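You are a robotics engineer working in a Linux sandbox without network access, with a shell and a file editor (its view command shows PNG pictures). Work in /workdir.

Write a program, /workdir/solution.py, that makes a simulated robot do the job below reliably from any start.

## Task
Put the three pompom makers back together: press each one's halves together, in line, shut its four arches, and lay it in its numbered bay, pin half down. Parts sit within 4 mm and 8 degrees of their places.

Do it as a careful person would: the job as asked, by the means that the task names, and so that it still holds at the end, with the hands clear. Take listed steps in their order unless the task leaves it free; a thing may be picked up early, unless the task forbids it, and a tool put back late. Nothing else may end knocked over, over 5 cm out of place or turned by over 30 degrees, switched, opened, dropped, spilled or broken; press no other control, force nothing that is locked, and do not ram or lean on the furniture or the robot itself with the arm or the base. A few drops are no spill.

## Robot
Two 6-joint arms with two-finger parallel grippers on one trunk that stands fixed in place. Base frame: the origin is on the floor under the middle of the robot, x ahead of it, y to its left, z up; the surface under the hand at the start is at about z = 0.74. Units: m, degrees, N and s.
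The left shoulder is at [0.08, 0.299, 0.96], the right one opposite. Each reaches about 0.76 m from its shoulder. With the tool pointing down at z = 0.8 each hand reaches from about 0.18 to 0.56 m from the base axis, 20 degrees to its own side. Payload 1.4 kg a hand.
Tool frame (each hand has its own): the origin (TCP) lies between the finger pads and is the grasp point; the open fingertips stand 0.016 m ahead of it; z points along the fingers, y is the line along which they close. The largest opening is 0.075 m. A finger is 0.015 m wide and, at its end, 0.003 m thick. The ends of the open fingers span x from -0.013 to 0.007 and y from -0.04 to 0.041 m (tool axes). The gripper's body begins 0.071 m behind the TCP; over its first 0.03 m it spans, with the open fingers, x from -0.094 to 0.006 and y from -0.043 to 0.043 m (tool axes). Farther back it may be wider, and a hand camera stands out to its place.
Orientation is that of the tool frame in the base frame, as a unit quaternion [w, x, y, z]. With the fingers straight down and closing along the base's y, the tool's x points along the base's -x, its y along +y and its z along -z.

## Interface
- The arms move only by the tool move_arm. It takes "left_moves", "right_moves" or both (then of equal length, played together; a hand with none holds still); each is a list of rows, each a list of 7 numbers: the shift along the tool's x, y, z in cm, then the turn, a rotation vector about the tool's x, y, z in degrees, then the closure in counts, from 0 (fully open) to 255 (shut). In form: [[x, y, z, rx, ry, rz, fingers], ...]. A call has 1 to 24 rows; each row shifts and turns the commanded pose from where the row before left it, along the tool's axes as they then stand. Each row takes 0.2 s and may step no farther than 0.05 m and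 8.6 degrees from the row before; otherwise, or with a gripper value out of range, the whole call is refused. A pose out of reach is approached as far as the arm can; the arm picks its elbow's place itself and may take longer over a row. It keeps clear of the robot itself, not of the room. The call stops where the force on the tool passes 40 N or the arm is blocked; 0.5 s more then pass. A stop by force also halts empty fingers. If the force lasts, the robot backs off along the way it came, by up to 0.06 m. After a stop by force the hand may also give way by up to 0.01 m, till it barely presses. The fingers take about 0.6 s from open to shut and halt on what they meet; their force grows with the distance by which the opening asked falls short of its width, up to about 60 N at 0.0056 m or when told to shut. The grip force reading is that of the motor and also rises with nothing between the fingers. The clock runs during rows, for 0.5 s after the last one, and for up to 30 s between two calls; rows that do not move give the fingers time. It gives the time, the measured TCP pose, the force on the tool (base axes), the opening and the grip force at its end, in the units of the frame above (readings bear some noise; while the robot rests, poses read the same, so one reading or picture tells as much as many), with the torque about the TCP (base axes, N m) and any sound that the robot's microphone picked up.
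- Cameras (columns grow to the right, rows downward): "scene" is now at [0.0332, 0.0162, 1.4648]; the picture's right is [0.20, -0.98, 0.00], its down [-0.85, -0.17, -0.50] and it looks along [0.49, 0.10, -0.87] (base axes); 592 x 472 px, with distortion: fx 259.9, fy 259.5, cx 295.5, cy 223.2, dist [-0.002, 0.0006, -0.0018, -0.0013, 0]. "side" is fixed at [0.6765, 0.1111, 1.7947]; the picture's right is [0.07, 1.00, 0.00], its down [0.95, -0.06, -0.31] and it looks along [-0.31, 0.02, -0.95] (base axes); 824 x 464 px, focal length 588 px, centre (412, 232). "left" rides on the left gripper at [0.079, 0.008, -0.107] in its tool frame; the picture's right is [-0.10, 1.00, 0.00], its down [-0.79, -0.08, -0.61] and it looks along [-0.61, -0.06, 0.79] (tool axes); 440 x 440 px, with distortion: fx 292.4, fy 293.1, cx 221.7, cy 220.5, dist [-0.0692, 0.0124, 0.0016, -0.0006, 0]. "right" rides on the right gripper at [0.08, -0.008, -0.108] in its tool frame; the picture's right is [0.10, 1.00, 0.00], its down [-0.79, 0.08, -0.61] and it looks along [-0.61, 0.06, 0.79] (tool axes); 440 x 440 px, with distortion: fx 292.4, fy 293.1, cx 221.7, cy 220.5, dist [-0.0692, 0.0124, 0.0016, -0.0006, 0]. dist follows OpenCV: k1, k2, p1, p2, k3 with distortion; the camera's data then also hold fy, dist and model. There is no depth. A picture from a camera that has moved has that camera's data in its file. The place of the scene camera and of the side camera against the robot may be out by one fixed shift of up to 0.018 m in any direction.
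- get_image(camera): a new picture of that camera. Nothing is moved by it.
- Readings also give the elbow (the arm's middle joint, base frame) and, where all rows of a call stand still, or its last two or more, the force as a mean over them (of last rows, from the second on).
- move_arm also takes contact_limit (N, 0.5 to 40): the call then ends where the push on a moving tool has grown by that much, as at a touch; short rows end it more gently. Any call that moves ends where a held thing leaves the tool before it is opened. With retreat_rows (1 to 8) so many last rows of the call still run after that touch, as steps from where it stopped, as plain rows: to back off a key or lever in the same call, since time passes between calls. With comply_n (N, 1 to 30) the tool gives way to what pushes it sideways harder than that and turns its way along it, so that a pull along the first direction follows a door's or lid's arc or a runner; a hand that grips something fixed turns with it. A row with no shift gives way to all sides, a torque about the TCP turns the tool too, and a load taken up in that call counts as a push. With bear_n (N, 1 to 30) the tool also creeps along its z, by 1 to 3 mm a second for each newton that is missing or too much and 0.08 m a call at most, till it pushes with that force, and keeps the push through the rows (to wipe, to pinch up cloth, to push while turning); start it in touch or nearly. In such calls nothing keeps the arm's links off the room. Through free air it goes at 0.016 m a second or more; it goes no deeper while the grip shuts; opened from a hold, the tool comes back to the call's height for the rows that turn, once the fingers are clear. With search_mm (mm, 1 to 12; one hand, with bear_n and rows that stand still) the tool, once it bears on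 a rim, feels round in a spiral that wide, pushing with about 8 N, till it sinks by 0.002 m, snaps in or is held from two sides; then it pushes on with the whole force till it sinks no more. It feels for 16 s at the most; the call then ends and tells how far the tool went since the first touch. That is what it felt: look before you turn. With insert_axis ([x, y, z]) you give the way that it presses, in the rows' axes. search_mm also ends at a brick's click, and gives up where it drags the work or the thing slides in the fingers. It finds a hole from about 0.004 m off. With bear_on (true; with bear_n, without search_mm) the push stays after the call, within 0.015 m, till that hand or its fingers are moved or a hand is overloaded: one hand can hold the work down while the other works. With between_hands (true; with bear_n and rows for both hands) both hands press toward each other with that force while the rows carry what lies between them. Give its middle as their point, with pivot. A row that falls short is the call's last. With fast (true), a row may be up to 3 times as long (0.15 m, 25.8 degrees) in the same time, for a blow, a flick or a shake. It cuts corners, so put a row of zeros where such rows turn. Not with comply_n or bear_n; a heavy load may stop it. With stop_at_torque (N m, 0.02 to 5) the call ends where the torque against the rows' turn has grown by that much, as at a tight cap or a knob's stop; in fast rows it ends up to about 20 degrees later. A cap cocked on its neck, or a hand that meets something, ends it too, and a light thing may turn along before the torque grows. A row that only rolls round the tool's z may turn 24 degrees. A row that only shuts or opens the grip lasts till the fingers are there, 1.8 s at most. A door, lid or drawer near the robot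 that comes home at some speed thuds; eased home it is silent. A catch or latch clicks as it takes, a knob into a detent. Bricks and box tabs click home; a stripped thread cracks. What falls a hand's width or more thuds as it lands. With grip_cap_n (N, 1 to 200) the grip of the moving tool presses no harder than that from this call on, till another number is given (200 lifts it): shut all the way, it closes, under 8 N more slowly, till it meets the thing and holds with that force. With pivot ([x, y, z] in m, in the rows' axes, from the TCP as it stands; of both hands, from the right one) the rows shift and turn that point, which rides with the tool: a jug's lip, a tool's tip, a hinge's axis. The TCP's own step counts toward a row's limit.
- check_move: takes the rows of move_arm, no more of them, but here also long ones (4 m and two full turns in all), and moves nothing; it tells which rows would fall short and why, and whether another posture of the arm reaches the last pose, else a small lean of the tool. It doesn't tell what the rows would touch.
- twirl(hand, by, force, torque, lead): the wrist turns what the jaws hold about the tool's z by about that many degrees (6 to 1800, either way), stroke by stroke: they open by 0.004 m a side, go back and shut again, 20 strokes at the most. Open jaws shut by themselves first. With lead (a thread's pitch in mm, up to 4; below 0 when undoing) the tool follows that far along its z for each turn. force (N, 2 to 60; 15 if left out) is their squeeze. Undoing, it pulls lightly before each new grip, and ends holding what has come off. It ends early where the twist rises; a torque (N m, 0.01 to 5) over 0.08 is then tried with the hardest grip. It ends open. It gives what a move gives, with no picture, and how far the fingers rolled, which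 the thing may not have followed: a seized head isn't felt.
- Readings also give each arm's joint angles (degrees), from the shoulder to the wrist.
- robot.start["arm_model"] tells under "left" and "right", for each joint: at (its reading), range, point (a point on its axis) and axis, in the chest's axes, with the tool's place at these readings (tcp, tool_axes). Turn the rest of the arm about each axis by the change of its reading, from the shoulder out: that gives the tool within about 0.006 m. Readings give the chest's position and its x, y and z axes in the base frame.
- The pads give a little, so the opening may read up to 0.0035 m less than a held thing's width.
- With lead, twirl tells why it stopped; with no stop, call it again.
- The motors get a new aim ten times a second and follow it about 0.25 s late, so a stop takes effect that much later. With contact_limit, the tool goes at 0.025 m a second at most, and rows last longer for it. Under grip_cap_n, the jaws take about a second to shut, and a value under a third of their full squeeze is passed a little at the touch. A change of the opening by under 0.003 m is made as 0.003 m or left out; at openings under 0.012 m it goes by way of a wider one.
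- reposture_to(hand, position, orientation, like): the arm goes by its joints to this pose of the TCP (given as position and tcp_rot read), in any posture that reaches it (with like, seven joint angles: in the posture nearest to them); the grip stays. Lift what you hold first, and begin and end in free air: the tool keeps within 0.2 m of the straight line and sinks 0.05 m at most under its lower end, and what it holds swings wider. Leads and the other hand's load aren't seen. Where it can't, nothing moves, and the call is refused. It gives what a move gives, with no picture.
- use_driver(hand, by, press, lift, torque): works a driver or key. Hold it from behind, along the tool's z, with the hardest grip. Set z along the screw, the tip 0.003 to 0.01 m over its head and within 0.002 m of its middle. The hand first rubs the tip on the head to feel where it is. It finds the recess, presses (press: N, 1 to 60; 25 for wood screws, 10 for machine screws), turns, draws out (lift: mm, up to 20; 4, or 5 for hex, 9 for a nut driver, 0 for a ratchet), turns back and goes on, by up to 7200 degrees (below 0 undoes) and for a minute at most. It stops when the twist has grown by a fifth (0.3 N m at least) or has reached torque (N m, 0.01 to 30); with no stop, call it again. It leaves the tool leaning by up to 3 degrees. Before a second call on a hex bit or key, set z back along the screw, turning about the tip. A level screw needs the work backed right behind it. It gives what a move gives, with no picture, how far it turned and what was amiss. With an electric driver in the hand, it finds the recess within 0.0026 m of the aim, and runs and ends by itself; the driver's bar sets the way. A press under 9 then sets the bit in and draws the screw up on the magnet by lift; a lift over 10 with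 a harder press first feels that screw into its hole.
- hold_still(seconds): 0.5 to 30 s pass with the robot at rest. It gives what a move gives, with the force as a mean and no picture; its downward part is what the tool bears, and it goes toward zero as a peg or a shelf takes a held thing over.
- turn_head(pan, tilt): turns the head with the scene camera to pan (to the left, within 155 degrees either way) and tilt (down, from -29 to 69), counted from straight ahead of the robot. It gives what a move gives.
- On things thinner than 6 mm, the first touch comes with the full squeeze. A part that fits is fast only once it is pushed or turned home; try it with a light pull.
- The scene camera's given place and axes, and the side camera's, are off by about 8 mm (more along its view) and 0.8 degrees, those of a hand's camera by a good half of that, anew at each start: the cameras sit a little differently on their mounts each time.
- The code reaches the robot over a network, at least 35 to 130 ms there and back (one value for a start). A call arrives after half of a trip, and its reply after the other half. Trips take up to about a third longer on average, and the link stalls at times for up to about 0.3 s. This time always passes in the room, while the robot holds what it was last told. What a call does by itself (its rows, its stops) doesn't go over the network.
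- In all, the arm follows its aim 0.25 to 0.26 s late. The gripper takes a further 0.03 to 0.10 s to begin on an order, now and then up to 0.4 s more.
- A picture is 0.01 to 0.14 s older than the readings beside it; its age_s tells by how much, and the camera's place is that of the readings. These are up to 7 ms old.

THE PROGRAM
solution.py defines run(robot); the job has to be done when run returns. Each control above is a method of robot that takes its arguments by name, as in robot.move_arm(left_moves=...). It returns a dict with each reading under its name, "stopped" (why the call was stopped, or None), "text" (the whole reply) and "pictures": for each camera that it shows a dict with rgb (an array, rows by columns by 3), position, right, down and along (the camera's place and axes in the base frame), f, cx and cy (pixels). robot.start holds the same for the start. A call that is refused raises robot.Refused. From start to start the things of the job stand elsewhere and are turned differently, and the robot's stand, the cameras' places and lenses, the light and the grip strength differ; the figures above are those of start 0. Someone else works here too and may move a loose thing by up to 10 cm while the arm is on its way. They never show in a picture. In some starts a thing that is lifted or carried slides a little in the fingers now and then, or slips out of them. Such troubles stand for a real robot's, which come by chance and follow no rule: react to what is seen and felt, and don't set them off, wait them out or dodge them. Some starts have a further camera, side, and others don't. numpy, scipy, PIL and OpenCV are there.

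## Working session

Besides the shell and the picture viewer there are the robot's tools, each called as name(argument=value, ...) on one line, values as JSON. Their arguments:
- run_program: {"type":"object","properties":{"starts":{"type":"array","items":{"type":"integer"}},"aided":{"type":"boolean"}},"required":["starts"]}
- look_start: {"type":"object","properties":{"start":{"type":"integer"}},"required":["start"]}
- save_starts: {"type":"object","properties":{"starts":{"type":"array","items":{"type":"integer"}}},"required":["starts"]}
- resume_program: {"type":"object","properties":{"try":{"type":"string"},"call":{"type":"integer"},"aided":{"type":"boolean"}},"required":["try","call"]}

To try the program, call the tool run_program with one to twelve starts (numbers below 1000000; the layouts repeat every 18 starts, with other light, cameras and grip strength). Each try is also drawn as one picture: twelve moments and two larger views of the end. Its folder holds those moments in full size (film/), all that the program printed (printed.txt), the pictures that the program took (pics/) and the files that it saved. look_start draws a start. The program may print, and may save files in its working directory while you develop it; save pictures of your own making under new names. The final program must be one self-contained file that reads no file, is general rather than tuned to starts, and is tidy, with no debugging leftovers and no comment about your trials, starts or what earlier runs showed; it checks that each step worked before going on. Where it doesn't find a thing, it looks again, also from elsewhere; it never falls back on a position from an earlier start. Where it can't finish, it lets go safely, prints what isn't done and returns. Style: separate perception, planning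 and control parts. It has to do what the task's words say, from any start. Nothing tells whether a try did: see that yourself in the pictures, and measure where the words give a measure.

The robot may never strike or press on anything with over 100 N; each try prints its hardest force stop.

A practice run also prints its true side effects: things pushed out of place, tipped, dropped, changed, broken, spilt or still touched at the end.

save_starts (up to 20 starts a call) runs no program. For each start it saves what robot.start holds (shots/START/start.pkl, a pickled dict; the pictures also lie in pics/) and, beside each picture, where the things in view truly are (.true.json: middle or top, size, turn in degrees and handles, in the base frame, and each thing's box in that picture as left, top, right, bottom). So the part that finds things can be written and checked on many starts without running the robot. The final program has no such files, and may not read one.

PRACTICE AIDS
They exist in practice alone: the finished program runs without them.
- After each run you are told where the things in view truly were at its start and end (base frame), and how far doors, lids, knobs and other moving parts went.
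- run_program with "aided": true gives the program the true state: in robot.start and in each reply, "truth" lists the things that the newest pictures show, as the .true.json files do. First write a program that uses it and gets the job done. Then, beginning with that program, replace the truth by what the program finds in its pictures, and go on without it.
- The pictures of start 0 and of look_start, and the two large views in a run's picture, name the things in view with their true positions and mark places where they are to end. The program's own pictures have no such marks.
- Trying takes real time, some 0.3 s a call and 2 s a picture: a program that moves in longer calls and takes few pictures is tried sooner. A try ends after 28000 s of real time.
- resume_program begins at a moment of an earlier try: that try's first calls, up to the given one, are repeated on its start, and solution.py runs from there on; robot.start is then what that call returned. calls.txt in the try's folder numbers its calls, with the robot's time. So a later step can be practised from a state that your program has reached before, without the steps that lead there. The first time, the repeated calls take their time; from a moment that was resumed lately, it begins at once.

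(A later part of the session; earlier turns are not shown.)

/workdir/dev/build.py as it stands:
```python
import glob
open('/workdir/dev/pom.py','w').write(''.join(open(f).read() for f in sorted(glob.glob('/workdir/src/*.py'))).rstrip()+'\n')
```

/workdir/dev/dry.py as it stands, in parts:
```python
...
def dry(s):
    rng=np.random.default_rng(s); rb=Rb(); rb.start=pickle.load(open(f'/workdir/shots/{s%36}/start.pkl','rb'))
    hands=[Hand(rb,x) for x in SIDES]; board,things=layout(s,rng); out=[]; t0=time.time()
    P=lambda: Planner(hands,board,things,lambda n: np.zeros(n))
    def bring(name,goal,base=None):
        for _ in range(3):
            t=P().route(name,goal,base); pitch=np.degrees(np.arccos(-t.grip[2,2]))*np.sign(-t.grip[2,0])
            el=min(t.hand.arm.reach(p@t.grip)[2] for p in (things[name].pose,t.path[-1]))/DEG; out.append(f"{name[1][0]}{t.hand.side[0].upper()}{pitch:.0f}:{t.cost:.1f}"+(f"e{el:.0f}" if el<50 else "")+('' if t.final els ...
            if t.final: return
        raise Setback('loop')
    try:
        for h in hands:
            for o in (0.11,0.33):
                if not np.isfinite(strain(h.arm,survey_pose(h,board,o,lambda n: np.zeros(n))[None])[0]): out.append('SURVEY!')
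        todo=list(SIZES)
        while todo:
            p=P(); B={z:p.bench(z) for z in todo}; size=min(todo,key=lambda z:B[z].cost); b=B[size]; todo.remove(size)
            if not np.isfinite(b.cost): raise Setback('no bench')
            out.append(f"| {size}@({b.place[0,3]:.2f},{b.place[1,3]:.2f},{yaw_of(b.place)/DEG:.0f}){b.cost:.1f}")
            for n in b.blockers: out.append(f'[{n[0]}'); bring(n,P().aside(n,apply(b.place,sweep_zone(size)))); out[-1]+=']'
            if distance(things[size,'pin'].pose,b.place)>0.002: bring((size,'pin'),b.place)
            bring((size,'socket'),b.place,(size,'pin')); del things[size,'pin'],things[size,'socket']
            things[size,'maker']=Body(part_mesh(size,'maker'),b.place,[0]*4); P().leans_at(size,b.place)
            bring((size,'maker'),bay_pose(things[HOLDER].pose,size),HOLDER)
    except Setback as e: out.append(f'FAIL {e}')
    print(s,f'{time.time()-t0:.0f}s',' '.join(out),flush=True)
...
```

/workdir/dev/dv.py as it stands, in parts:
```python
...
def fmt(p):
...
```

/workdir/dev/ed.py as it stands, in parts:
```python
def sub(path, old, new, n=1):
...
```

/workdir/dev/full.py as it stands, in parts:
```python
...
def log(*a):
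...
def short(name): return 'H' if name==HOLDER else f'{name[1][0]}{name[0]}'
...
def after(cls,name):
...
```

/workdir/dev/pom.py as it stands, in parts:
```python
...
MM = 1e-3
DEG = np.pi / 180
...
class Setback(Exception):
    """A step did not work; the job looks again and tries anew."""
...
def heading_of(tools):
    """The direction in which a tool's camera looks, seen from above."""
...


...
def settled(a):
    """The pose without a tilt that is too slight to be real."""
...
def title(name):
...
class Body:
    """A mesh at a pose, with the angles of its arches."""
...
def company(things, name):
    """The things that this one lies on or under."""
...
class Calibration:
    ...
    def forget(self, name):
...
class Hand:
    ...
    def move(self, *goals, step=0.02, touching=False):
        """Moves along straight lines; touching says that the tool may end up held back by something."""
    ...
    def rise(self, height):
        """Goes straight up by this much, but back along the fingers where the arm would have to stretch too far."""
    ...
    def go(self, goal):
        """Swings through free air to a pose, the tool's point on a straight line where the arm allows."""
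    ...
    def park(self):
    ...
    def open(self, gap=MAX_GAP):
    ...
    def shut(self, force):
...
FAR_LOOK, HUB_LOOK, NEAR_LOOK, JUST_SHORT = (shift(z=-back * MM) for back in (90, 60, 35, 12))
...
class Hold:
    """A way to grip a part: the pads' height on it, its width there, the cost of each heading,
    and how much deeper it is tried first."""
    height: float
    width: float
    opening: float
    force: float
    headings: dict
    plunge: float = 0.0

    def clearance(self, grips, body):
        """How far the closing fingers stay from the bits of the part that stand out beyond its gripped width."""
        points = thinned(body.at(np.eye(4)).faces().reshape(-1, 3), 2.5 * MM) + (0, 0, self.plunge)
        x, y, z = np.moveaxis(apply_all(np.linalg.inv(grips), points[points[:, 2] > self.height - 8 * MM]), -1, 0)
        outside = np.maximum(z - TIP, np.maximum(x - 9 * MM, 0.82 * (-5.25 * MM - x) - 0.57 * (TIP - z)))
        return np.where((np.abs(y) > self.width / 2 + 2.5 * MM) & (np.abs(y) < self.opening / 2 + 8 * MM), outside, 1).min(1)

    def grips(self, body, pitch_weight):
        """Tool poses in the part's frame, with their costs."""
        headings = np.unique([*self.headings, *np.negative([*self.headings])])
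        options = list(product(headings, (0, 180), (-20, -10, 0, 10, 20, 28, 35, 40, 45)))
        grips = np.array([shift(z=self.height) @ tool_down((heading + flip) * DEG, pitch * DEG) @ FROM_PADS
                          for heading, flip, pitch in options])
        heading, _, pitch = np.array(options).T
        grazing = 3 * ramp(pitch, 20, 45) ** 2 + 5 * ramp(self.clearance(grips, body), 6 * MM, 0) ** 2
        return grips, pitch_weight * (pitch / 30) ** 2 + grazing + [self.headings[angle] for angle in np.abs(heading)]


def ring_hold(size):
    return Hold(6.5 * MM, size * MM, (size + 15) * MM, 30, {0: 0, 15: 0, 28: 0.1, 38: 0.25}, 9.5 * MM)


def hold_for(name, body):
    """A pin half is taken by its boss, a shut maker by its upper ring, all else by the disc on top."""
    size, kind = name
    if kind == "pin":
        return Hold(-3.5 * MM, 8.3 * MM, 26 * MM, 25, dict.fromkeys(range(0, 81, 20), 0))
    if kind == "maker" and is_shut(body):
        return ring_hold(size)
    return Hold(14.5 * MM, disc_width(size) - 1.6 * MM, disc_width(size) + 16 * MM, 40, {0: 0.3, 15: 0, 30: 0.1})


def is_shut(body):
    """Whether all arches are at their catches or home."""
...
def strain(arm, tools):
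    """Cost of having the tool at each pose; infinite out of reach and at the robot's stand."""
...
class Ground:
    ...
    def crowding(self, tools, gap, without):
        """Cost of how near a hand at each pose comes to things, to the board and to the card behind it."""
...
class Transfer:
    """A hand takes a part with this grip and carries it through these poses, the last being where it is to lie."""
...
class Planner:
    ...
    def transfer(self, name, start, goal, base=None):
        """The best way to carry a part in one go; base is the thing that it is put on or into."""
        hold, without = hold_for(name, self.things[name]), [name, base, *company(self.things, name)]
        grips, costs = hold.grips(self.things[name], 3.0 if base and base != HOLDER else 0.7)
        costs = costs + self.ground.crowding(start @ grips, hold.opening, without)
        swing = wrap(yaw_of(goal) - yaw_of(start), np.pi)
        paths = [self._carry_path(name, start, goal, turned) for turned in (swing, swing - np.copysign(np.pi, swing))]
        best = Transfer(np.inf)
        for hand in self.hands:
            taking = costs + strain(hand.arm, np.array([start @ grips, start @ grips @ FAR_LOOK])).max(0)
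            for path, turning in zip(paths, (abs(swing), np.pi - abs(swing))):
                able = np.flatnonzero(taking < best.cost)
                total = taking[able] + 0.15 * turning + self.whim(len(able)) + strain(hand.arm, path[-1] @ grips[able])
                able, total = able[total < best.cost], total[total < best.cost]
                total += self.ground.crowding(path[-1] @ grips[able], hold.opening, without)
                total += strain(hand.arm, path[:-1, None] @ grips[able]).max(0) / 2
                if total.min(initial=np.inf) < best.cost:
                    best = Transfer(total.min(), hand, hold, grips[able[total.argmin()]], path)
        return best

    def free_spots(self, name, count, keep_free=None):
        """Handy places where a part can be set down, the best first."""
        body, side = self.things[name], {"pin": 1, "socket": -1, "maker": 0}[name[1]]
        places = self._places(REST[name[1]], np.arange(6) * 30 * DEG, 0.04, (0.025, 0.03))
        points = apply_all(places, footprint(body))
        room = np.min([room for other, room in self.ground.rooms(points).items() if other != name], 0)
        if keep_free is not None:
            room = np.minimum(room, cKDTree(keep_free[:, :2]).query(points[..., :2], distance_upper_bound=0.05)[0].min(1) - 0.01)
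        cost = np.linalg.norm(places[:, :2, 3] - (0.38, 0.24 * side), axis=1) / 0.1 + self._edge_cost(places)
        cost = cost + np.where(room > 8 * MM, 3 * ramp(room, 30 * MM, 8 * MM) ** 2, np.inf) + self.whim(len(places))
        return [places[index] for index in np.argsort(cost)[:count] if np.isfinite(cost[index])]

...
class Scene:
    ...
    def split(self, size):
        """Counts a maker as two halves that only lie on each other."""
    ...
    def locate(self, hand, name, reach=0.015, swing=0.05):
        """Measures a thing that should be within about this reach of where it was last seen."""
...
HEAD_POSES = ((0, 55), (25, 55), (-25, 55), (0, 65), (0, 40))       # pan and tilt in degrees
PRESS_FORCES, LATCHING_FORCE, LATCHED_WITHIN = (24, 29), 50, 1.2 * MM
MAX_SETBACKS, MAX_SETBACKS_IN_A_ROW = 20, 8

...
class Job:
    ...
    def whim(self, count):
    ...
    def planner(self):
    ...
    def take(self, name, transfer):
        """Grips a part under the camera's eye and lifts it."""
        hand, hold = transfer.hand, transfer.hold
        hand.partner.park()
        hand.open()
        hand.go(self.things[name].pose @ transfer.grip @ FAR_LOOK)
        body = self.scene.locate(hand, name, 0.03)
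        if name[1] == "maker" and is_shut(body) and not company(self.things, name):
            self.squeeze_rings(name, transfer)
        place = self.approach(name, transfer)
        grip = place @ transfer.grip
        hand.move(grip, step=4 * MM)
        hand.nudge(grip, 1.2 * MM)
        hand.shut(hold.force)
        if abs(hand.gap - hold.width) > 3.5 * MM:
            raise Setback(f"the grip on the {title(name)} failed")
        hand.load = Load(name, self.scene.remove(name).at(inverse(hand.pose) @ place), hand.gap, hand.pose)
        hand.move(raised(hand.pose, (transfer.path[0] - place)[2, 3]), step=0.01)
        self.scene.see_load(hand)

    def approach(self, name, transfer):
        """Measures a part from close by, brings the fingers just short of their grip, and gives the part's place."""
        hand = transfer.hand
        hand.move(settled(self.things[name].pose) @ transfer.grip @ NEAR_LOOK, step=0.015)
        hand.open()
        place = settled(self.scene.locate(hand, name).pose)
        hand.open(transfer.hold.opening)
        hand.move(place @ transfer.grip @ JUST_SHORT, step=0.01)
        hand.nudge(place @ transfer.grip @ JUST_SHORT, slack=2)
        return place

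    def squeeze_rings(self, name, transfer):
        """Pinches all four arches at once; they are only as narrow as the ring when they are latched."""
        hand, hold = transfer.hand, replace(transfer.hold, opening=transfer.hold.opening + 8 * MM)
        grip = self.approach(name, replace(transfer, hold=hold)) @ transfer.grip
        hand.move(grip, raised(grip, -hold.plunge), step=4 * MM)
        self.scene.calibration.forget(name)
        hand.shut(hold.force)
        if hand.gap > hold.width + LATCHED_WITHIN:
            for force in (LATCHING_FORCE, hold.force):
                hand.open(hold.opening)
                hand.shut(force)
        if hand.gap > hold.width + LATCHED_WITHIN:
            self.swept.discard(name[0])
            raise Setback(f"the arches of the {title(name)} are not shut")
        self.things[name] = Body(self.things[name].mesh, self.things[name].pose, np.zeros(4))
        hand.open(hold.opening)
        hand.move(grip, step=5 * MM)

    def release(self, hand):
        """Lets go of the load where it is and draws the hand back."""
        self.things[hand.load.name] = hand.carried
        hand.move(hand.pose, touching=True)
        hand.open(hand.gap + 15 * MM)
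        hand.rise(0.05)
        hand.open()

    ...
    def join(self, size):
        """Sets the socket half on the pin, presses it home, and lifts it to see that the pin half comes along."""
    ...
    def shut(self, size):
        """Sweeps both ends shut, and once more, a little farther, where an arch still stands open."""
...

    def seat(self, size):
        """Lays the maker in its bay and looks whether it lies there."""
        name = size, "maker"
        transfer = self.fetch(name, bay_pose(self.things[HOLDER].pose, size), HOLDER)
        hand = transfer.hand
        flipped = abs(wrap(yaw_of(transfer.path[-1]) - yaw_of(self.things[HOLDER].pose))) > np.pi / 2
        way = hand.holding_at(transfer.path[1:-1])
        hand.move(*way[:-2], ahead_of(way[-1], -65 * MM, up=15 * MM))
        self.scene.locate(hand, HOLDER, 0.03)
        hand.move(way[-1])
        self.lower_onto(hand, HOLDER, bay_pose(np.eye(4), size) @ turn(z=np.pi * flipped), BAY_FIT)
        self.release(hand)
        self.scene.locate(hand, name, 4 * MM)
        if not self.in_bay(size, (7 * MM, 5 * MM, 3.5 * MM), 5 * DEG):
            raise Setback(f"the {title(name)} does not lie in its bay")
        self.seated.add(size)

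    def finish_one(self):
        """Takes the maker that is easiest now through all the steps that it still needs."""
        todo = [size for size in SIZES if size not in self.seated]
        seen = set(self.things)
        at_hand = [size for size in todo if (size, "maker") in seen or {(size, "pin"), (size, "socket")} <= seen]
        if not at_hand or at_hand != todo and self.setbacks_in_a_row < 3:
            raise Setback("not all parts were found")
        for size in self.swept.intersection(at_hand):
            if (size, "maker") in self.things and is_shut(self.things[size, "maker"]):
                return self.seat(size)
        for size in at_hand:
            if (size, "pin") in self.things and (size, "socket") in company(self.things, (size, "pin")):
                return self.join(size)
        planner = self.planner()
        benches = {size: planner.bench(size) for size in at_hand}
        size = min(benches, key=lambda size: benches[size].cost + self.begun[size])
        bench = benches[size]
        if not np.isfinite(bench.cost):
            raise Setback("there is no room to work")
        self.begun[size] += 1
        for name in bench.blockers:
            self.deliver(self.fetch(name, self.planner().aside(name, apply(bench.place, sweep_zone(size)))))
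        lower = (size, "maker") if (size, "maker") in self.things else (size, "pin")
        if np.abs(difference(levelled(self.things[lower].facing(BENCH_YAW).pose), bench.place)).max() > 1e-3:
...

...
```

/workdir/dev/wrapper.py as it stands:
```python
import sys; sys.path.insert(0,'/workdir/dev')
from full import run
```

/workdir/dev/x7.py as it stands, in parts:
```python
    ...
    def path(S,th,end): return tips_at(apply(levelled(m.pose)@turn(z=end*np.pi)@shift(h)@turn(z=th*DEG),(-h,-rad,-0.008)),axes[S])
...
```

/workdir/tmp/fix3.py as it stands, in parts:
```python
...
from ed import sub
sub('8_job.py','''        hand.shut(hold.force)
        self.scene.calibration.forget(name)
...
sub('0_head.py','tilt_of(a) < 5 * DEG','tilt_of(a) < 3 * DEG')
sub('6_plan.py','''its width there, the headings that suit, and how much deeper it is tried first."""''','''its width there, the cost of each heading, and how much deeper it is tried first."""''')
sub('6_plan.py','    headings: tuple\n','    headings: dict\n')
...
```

```bash
cd /workdir; python dev/pv.py 036_start1005 352 405 >/dev/null; cp tmp/v.jpg tmp/v1.jpg;  python dev/pv.py 036_start1005 500 700 | tail -32 | head -0; python - <<'E'
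import cv2
print(cv2.imread('/workdir/tmp/v.jpg').shape)
E
```

```text
(2700, 1800, 3)
```

View /workdir/tmp/v.jpg

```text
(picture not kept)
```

```bash
cd /workdir; python dev/pv.py 036_start1005 300 405 | tr '\n' ';'
```

```text
304_right [0.321 0.041 0.915] [ 0.49 -0.57 -0.65];305_right [0.321 0.041 0.915] [ 0.49 -0.57 -0.65];314_right [0.372 0.077 0.926] [ 0.47 -0.58 -0.66];317_right [ 0.36  -0.118  0.924] [ 0.6   0.54 -0.59];322_left [0.348 0.106 0.927] [ 0.67 -0.49 -0.56];352_right [ 0.36  -0.118  0.924] [ 0.59  0.54 -0.6 ];358_left [0.502 0.176 0.881] [-0.35 -0.91 -0.2 ];360_left [0.493 0.135 0.837] [-0.37 -0.91 -0.19];378_left [0.492 0.138 0.834] [-0.38 -0.91 -0.2 ];387_left [ 0.21  -0.032  1.066] [ 0.78 -0.11 -0.61];389_left [0.269 0.13  1.088] [ 0.67 -0.12 -0.73];391_left [0.271 0.29  1.088] [ 0.69 -0.12 -0.72];393_left [0.273 0.392 1.085] [ 0.69 -0.11 -0.72];396_right [ 0.243 -0.021  1.083] [ 0.77  0.05 -0.64];398_right [ 0.275 -0.184  1.081] [ 0.72  0.05 -0.7 ];400_right [ 0.274 -0.348  1.084] [ 0.71  0.03 -0.7 ];402_right [ 0.274 -0.453  1.084] [ 0.71  0.02 -0.71];
```

View /workdir/tmp/v.jpg

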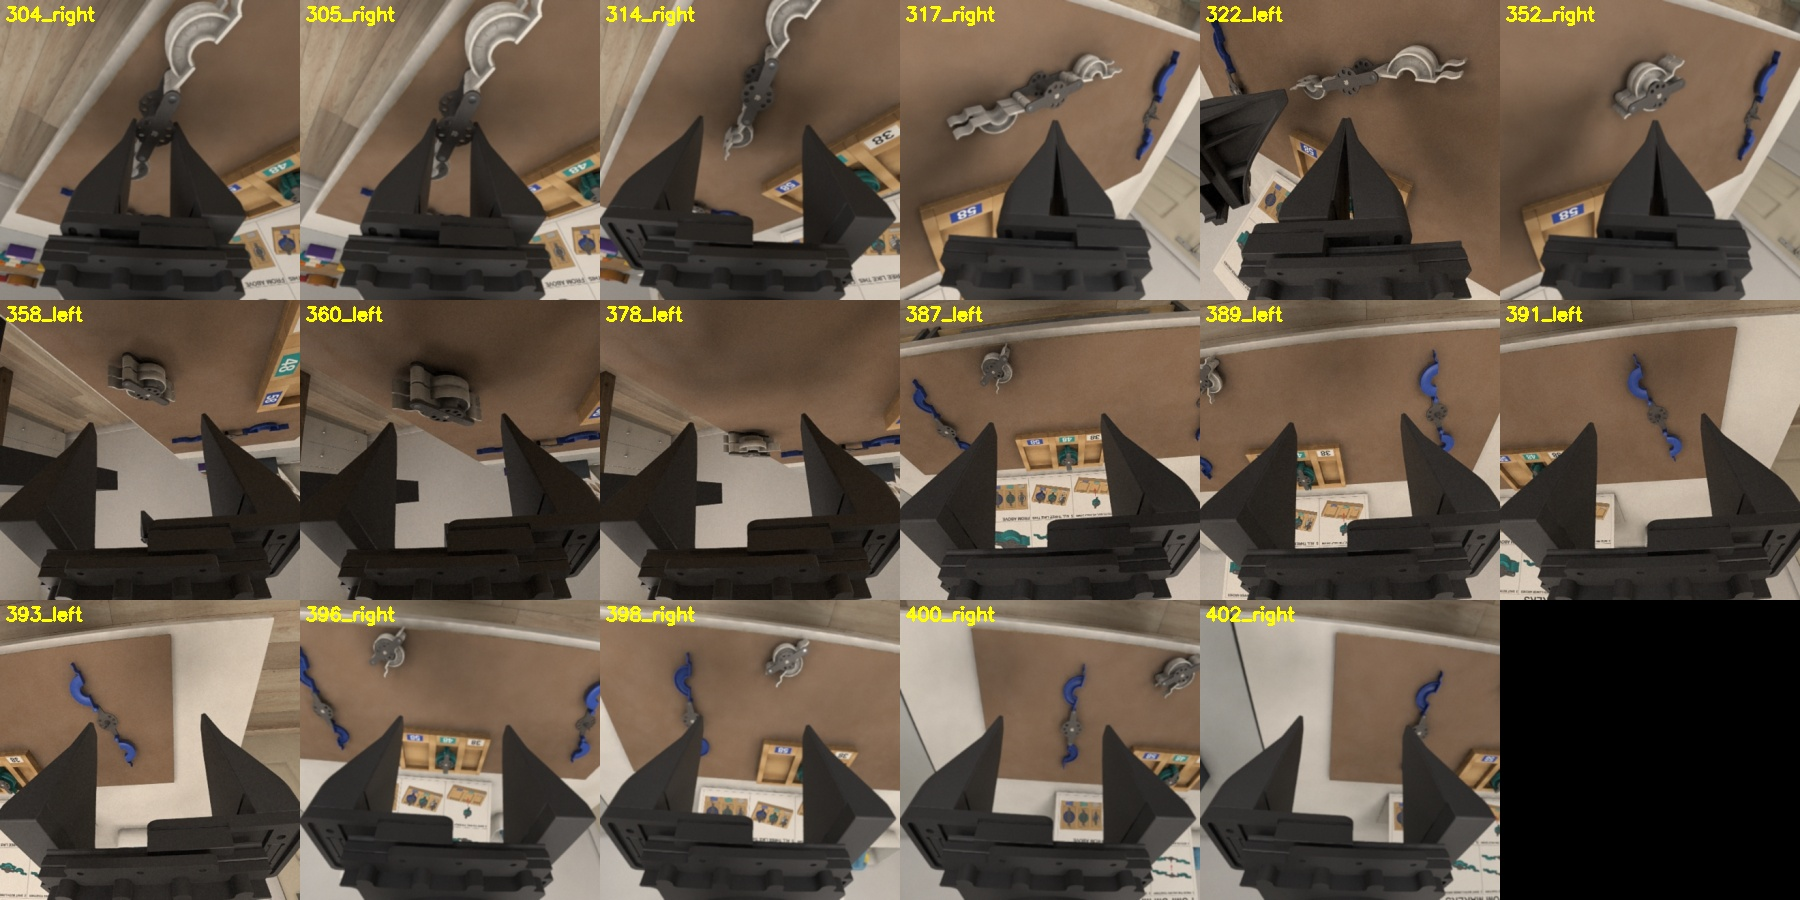

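```bash
cd /workdir; cat > dev/e19.py <<'E'
import re,glob,numpy as np,sys
rows=[]
for d in sorted(glob.glob('/workdir/runs/'+sys.argv[1])):
    try: L=open(d+'/log.txt').read().split('\n')
    except: continue
    for i,l in enumerate(L):
        m=re.search(r'ROUTE m(\d\d).* (left|right) cost (\S+) pitch (\S+) head (\S+)',l)
        if not m: continue
        seq=[]
        for k in L[i+1:i+12]:
            if ' load ' in k or '!!!' in k or 'ROUTE' in k: break
            seq.append(k)
        kinds=''.join('L' if ' locate' in k else 'S' if ' shut' in k else '' for k in seq)
        if not re.match('LLS+L',kinds) and not (kinds.startswith('LLS') and '!!!' in k and 'grip on' not in k): continue
        gaps=[float(re.search(r'gap (\S+)',k)[1]) for k in seq if ' shut' in k]
        locs=[k for k in seq if ' locate' in k]
        ch=re.search(r'\d\.\d\d\[(\S+) (\S+) (\S+) \| \S+ \S+ (\S+)\]',locs[2]) if len(locs)>2 else None
        ang=re.search(r'tilt \S+\) (\[.*?\])',locs[1])
        rows.append((int(m[1]),int(m[4]),(int(m[5])+90)%180-90,len(gaps)-1,gaps[0]-int(m[1]),np.hypot(float(ch[1]),float(ch[2])) if ch else -1,float(ch[4]) if ch else 0,d[-12:],l.split()[0],ang and ang[1]))
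print(len(rows))
for p in sorted({r[1] for r in rows}):
    R=[r for r in rows if r[1]==p]; print('pitch',p,len(R),'second squeeze',sum(r[3]>1 for r in R),'gap %.1f'%np.median([r[4] for r in R]),'moved med %.1f max %.1f'%(np.median([r[5] for r in R]),max(r[5] for r in R)),'turned max %.1f'%max(abs(r[6]) for r in R))
for r in rows:
    if r[3]>1 or r[5]>4 or r[5]<0 or abs(r[6])>6: print(r)
E
python dev/e19.py '0[23]*' | cut -c1-150
```

```text
108
pitch 0 1 second squeeze 0 gap 0.4 moved med 2.4 max 2.4 turned max 5.8
pitch 10 4 second squeeze 0 gap 0.3 moved med 1.1 max 4.1 turned max 8.7
pitch 20 36 second squeeze 0 gap 0.2 moved med 2.0 max 5.5 turned max 8.5
pitch 28 30 second squeeze 2 gap 0.4 moved med 2.3 max 4.5 turned max 7.1
pitch 35 19 second squeeze 0 gap 0.4 moved med 2.7 max 3.8 turned max 6.6
pitch 40 14 second squeeze 0 gap 0.5 moved med 2.1 max 4.5 turned max 4.7
pitch 45 4 second squeeze 0 gap 0.4 moved med 3.2 max 23.0 turned max 0.6
(48, 20, 45, 0, -14.5, -1, 0, 's/023_start0', '#695', '[-1. -1.  0. -0.]')
(38, 28, -15, 1, 0.3999999999999986, np.float64(1.7262676501632068), 6.8, '026_start114', '#129', '[ 6. -1.  7.  2.]')
(48, 10, -38, 0, 2.200000000000003, -1, 0, '026_start115', '#136', '[ 5. -1. -0.  3.]')
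(38, 35, -15, 1, 0.6000000000000014, np.float64(1.6492422502470643), 6.6, '026_start121', '#155', '[ 9. -1.  9.  3.]')
(38, 10, 0, 1, 0.3999999999999986, np.float64(0.8544003745317531), 8.7, '026_start124', '#142', '[11. -1.  4.  3.]')
(38, 10, 0, 1, 0.20000000000000284, np.float64(4.104875150354758), 6.7, '026_start126', '#236', '[10. -1. 12. -1.]')
(38, 28, -15, 1, 0.3999999999999986, np.float64(3.3241540277189325), 6.4, '027_start109', '#148', '[ 7. -1. -0.  3.]')
(38, 28, -38, 3, 1.6000000000000014, np.float64(2.137755832643195), 3.9, '027_start115', '#520', '[ 8. -1. -0.  2.]')
(38, 28, -15, 1, 0.29999999999999716, np.float64(3.4481879299133333), 7.1, '027_start140', '#136', '[ 6. -1.  0.  3.]')
(38, 35, -15, 1, 0.6000000000000014, np.float64(1.6552945357246849), 6.1, '029_start129', '#147', '[ 8. -1.  7. -1.]')
(38, 40, 0, 1, 0.3999999999999986, np.float64(4.491102314577124), 2.4, '029_start134', '#298', '[4. 0. 0. 0.]')
(38, 28, -38, 3, 2.299999999999997, np.float64(3.505709628591621), -0.4, '030_start146', '#525', '[10. -0.  8.  4.]')
(38, 20, -15, 1, 0.29999999999999716, np.float64(1.140175425099138), 8.5, '030_start160', '#122', '[10. -1.  6.  2.]')
(38, 20, -38, 1, 0.3999999999999986, np.float64(4.652956049652737), -4.1, '034_start162', '#248', '[ 7. -1.  4.  2.]')
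(38, 20, 0, 1, 0.3999999999999986, np.float64(5.503635162326805), 7.1, '034_start164', '#158', '[12.  0.  7. -0.]')
(38, 28, 15, 1, 0.20000000000000284, np.float64(4.548626166217663), 2.9, '034_start169', '#118', '[ 9. -0. 10. -0.]')
(38, 45, -15, 1, 0.3999999999999986, np.float64(22.996521476084162), 0.6, '035_start123', '#132', '[ 1. -1. -1.  0.]')
(38, 20, 0, 1, 0.3999999999999986, np.float64(4.186884283091665), 5.5, '035_start128', '#145', '[9. 0. 9. 4.]')
```

```bash
cd /workdir; export OMP_NUM_THREADS=1; cat > /tmp/e.py <<'E'
import sys; sys.path.insert(0,'/workdir/dev')
from ed import sub
sub('6_plan.py','''    """A way to grip a part: the pads' height on it, its width there, the cost of each heading,
    and how much deeper it is tried first."""
''','''    """A way to grip a part: the pads' height on it, its width there, and the cost of each heading."""
''')
sub('6_plan.py',"    plunge: float = 0.0\n","")
sub('6_plan.py'," + (0, 0, self.plunge)\n","\n")
sub('6_plan.py','''def ring_hold(size):
    return Hold(6.5 * MM, size * MM, (size + 15) * MM, 30, {0: 0, 15: 0, 28: 0.1, 38: 0.25}, 9.5 * MM)


''','')
sub('6_plan.py',"        return ring_hold(size)\n","        return Hold(6.5 * MM, size * MM, (size + 15) * MM, 30, {0: 0, 15: 0, 28: 0.1, 38: 0.25})\n")
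sub('6_plan.py','''    def free_spots(self''','''    def pinch(self, name):
        """The best way to squeeze both rings of a maker at once; from fingers that lean far, it could squirt out."""
        hold, place = Hold(-3 * MM, name[0] * MM, (name[0] + 23) * MM, 30, {0: 0, 15: 0, 28: 0.6}), self.things[name].pose
        grips, costs = hold.grips(self.things[name], 2.0)
        costs = costs + self.ground.crowding(place @ grips, hold.opening, [name]) + self.whim(len(grips))
        options = []
        for hand in self.hands:
            total = costs + 0.2 * hand.parked + strain(hand.arm, np.array([place @ grips, place @ grips @ FAR_LOOK])).max(0)
            options.append(Transfer(total.min(), hand, hold, grips[total.argmin()]))
        return min(options, key=lambda option: option.cost)

    def free_spots(self''')
sub('8_job.py','''        hand, hold = transfer.hand, transfer.hold
        hand.partner.park()
        hand.open()
        hand.go(self.things[name].pose @ transfer.grip @ FAR_LOOK)
        body = self.scene.locate(hand, name, 0.03)
        if name[1] == "maker" and is_shut(body) and not company(self.things, name):
            self.squeeze_rings(name, transfer)
        place = self.approach(name, transfer)
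''','''        hand, hold, place = transfer.hand, transfer.hold, self.approach(name, transfer)
''')
sub('8_job.py','''        """Measures a part from close by, brings the fingers just short of their grip, and gives the part's place."""
        hand = transfer.hand
        hand.move(settled(self.things[name].pose) @ transfer.grip @ NEAR_LOOK, step=0.015)
        hand.open()
''','''        """Measures a part from afar and from close by, brings the fingers just short of their grip, and gives its place."""
        hand = transfer.hand
        hand.partner.park()
        hand.open()
        hand.go(self.things[name].pose @ transfer.grip @ FAR_LOOK)
        hand.move(settled(self.scene.locate(hand, name, 0.03).pose) @ transfer.grip @ NEAR_LOOK, step=0.015)
''')
s=open('/workdir/src/8_job.py').read()
a=s.index('    def squeeze_rings'); b=s.index('    def release')
s=s[:a]+s[b:]; open('/workdir/src/8_job.py','w').write(s)
sub('8_job.py','''    def seat(self, size):
        """Lays the maker in its bay and looks whether it lies there."""
        name = size, "maker"
''','''    def latch(self, name):
        """Pinches all four arches at once; they are only as narrow as the ring when they are latched."""
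        pinch = self.planner().pinch(name)
        hand, hold = pinch.hand, pinch.hold
        hand.move(self.approach(name, pinch) @ pinch.grip, step=4 * MM)
        self.scene.calibration.forget(name)
        hand.shut(hold.force)
        if hand.gap > hold.width + LATCHED_WITHIN:
            for force in (LATCHING_FORCE, hold.force):
                hand.open(hold.opening)
                hand.shut(force)
        if abs(hand.gap - hold.width) > LATCHED_WITHIN:
            self.swept.discard(name[0])
            raise Setback(f"the arches of the {title(name)} are not shut")
        self.things[name] = Body(self.things[name].mesh, self.things[name].pose, np.zeros(4))
        hand.open(hold.opening)
        hand.rise(0.055)

    def seat(self, size):
        """Lays the maker in its bay and looks whether it lies there."""
        name = size, "maker"
        if not company(self.things, name):
            self.latch(name)
''')
E
python /tmp/e.py; python dev/build.py; awk 'length>130' dev/pom.py; python - <<'E'
import sys; sys.path.insert(0,'/workdir/dev')
sys.argv=['x','0[23]*']
import io,contextlib
with contextlib.redirect_stdout(io.StringIO()):
    exec(open('/workdir/dev/e19.py').read())
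for s in (38,48,58): print(s,np.percentile([r[4] for r in rows if r[0]==s],[0,5,50,95,100]).round(1))
E
```

```text
38 [0.2 0.2 0.4 0.8 2.3]
48 [-14.5   0.1   0.3   0.6   2.2]
58 [0.  0.1 0.3 0.6 0.6]
```

```bash
cd /workdir; export OMP_NUM_THREADS=1; cat > /tmp/e.py <<'E'
import sys; sys.path.insert(0,'/workdir/dev')
from ed import sub
sub('8_job.py',"        if abs(hand.gap - hold.width) > LATCHED_WITHIN:\n","        if not -GRIPPED_WITHIN < hand.gap - hold.width < LATCHED_WITHIN:\n")
sub('8_job.py',"abs(hand.gap - hold.width) > 3.5 * MM:","abs(hand.gap - hold.width) > GRIPPED_WITHIN:")
sub('8_job.py',"PRESS_FORCES, LATCHING_FORCE, LATCHED_WITHIN = (24, 29), 50, 1.2 * MM\n","PRESS_FORCES, LATCHING_FORCE = (24, 29), 50                         # newtons\nGRIPPED_WITHIN, LATCHED_WITHIN = 3.5 * MM, 1.2 * MM                 # of the width that the fingers should read\n")
sub('8_job.py',"for size in self.swept.intersection(at_hand):","for size in self.swept.intersection(at_hand) if self.setbacks_in_a_row < 4 else ():")
sub('6_plan.py','''        options = []
        for hand in self.hands:
            total = costs + 0.2 * hand.parked + strain(hand.arm, np.array([place @ grips, place @ grips @ FAR_LOOK])).max(0)
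            options.append(Transfer(total.min(), hand, hold, grips[total.argmin()]))
        return min(options, key=lambda option: option.cost)
''','''        best = Transfer(np.inf)
        for hand in self.hands:
            total = costs + 0.2 * hand.parked + strain(hand.arm, np.array([place @ grips, place @ grips @ FAR_LOOK])).max(0)
            if total.min() < best.cost:
                best = Transfer(total.min(), hand, hold, grips[total.argmin()])
        if not best.hand:
            raise Setback(f"the {title(name)} is out of reach")
        return best
''')
E
python /tmp/e.py; python dev/build.py; awk 'length>130' dev/pom.py
cat >> dev/full.py <<'E'
@after(Planner,'pinch')
def _(s,t,fits,st,name):
    if t: log('PINCH',short(name),st,t.hand.side,f'cost {t.cost:.1f} pitch {np.degrees(np.arccos(-t.grip[2,2])):.0f} head {heading_of(t.grip)/DEG:.0f}',fmt(s.things[name].pose))
E
sed -i 's/; P().leans_at(size,b.place)/; P().leans_at(size,b.place); t=P().pinch((size,"maker")); out.append(f"PIN{t.hand.side[0]}{np.degrees(np.arccos(-t.grip[2,2])):.0f},{(heading_of(t.grip)\/DEG+90)%180-90:.0f}:{t.cost:.1f}")/' dev/dry.py; (python dev/dry.py 0 18 2 > /tmp/a.txt & python dev/dry.py 1 18 2 > /tmp/b.txt; wait); sort -n /tmp/a.txt /tmp/b.txt | sed -E 's/@\([^)]*\)[0-9.]*//g' | cut -c1-220
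```

```text
0 7s | 38 [48 sR0:0.1] pL0:0.2 sR0:0.0 PINl0,-15:0.0 mL20:0.5 | 48 pL0:0.2 sR0:0.0 PINl0,-15:0.0 mL20:1.1 | 58 pL0:0.2 sR0:0.1 PINl0,-15:0.0 mL28:1.9
1 9s | 38 pL0:0.2 sR0:0.1 PINl0,-15:0.0 mL28:1.2 | 48 pL0:0.2 sR0:0.2 PINl0,-15:0.0 mR20:0.9 | 58 pL0:0.2 sR0:0.2 PINl0,-15:0.0 mR20:0.8
2 10s | 38 [58 pL0:0.0] pL0:0.2 sR0:0.0 PINl0,-15:0.0 mL20:0.5 | 48 pL0:0.2 sR0:0.2 PINl0,-15:0.0 mR20:0.9 | 58 pL0:0.2 sR-10:0.6 PINl0,-15:0.0 mR20:0.9
3 21s | 38 pL0:0.1 sR10:1.1 PINl0,-15:0.1 mL35:2.2 | 48 pL28:1.2 sR0:0.4 PINl0,-15:0.0 mL40:5.5 | 58 pL0:0.0 sR0:0.1 PINr0,-15:0.0 mR45:6.1
4 9s | 38 [48 sR0:0.2] pL0:0.1 sR0:0.2 PINr0,-15:0.0 mR28:1.1 | 48 pL0:0.1 sR0:0.2 PINr0,-15:0.0 mR20:0.9 | 58 pL0:0.0 sR0:0.2 PINl0,-15:0.0 mR20:0.8
5 8s | 38 pL0:0.1 sR0:0.3 PINl0,-15:0.0 mL10:0.3 | 48 pL0:0.2 sR0:0.3 PINl0,-15:0.0 mL-10:0.6 | 58 pL0:0.2 sR0:0.3 PINl0,-15:0.0 mR20:0.8
6 10s | 38 pL0:0.1 sR0:0.0 PINl0,-15:0.0 mL28:1.2 | 48 pL0:0.0 sR0:0.2 PINl0,-15:0.0 mR28:2.0 | 58 pL0:0.0 sR10:0.5 PINl0,-15:0.0 mR20:0.8
7 8s | 38 pL0:0.1 sR0:0.1 PINl0,-15:0.0 mL28:1.2 | 48 pL0:0.0 sR0:0.2 PINl0,-15:0.0 mR20:0.9 | 58 pL0:0.1 sR0:0.2 PINl0,-15:0.0 mR20:0.8
8 22s | 48 pL28:1.1 sR0:0.0 PINr0,-15:0.0 mR35:2.3 | 38 pL20:0.5 sR20:1.4 PINr0,-15:0.0 mR45:5.5 | 58 pL20:0.5 sR20:1.4 PINr0,-15:0.0 mR35:2.4
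9 7s | 48 pL0:0.3 sR0:0.0 PINr0,-15:0.0 mR28:1.1 | 38 pL0:0.2 sR0:0.2 PINl0,-15:0.0 mL28:1.8 | 58 pL0:0.0 sR0:0.2 PINl0,-15:0.0 mR20:0.8
10 7s | 38 pL28:1.1 sR0:0.1 PINr0,-15:0.0 mL28:1.1 | 48 pL28:1.2 sR0:0.1 PINr0,-15:0.0 mR28:1.4 | 58 pL0:0.1 sR0:0.2 PINl0,-15:0.0 mR20:0.8
11 9s | 38 pR0:0.1 sR-10:0.9 PINr0,-15:0.0 mR28:1.9 | 48 pL0:0.2 sR0:0.0 PINr0,-15:0.0 mR28:1.3 | 58 pL0:0.2 sR0:0.0 PINl0,-15:0.0 mR20:1.2
12 20s | 38 pL20:0.4 sR0:0.2 PINr0,-15:0.0 mL40:3.3 | 48 pL20:0.6 sR0:0.2 PINr0,0:0.0 mL45:7.9 | 58 pL20:0.4 sR28:1.1> sR0:0.0 PINr0,-15:0.0 mR40:4.4
13 11s | 38 pL0:0.1 sR0:0.2 PINl0,-15:0.2 mR35:2.5 | 48 pL0:0.1 sR0:0.0 PINr0,0:0.0 mR28:1.9 | 58 pL0:0.2 sR0:0.1 PINr0,-15:0.0 mR28:1.3
14 21s | 38 pL0:0.2 sR0:0.3 PINr0,0:0.0 mL40:3.3 | 48 pL20:0.5 sR20:1.5 PINr0,0:0.0 mL45:7.9e50 | 58 pL20:0.5 sR20:1.5 PINr0,-15:0.0 mR40:4.4
15 19s | 48 pL20:0.4 sR0:0.3 PINr0,-15:0.2 mR45:4.9 | 38 pL20:0.4 sR20:1.5 PINr0,-15:0.2 mL45:5.0 | 58 pL20:0.5 sR10:0.5 PINr0,-15:0.2 mR40:3.6
16 7s | 38 pL0:0.2 sR0:0.4 PINl0,-15:0.0 mL20:0.5 | 48 [48 sR0:0.2] pL0:0.2 sR0:0.0 PINr0,-15:0.0 mL20:1.1 | 58 pL0:0.2 sR0:0.2 PINr0,-15:0.0 mR28:1.3
17 17s | 38 [48 sR0:0.1] pR-10:0.2 sR0:0.3 PINr0,-15:0.0 mR40:3.7 | 48 pL20:0.5 sR0:0.1 PINr0,0:0.0 mR35:2.9 | 58 pL20:0.5 sR0:0.3 PINr0,-15:0.0 mR35:2.4
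```

```bash
cd /workdir; cp dev/wrapper.py solution.py
```

```text
(no output)
```

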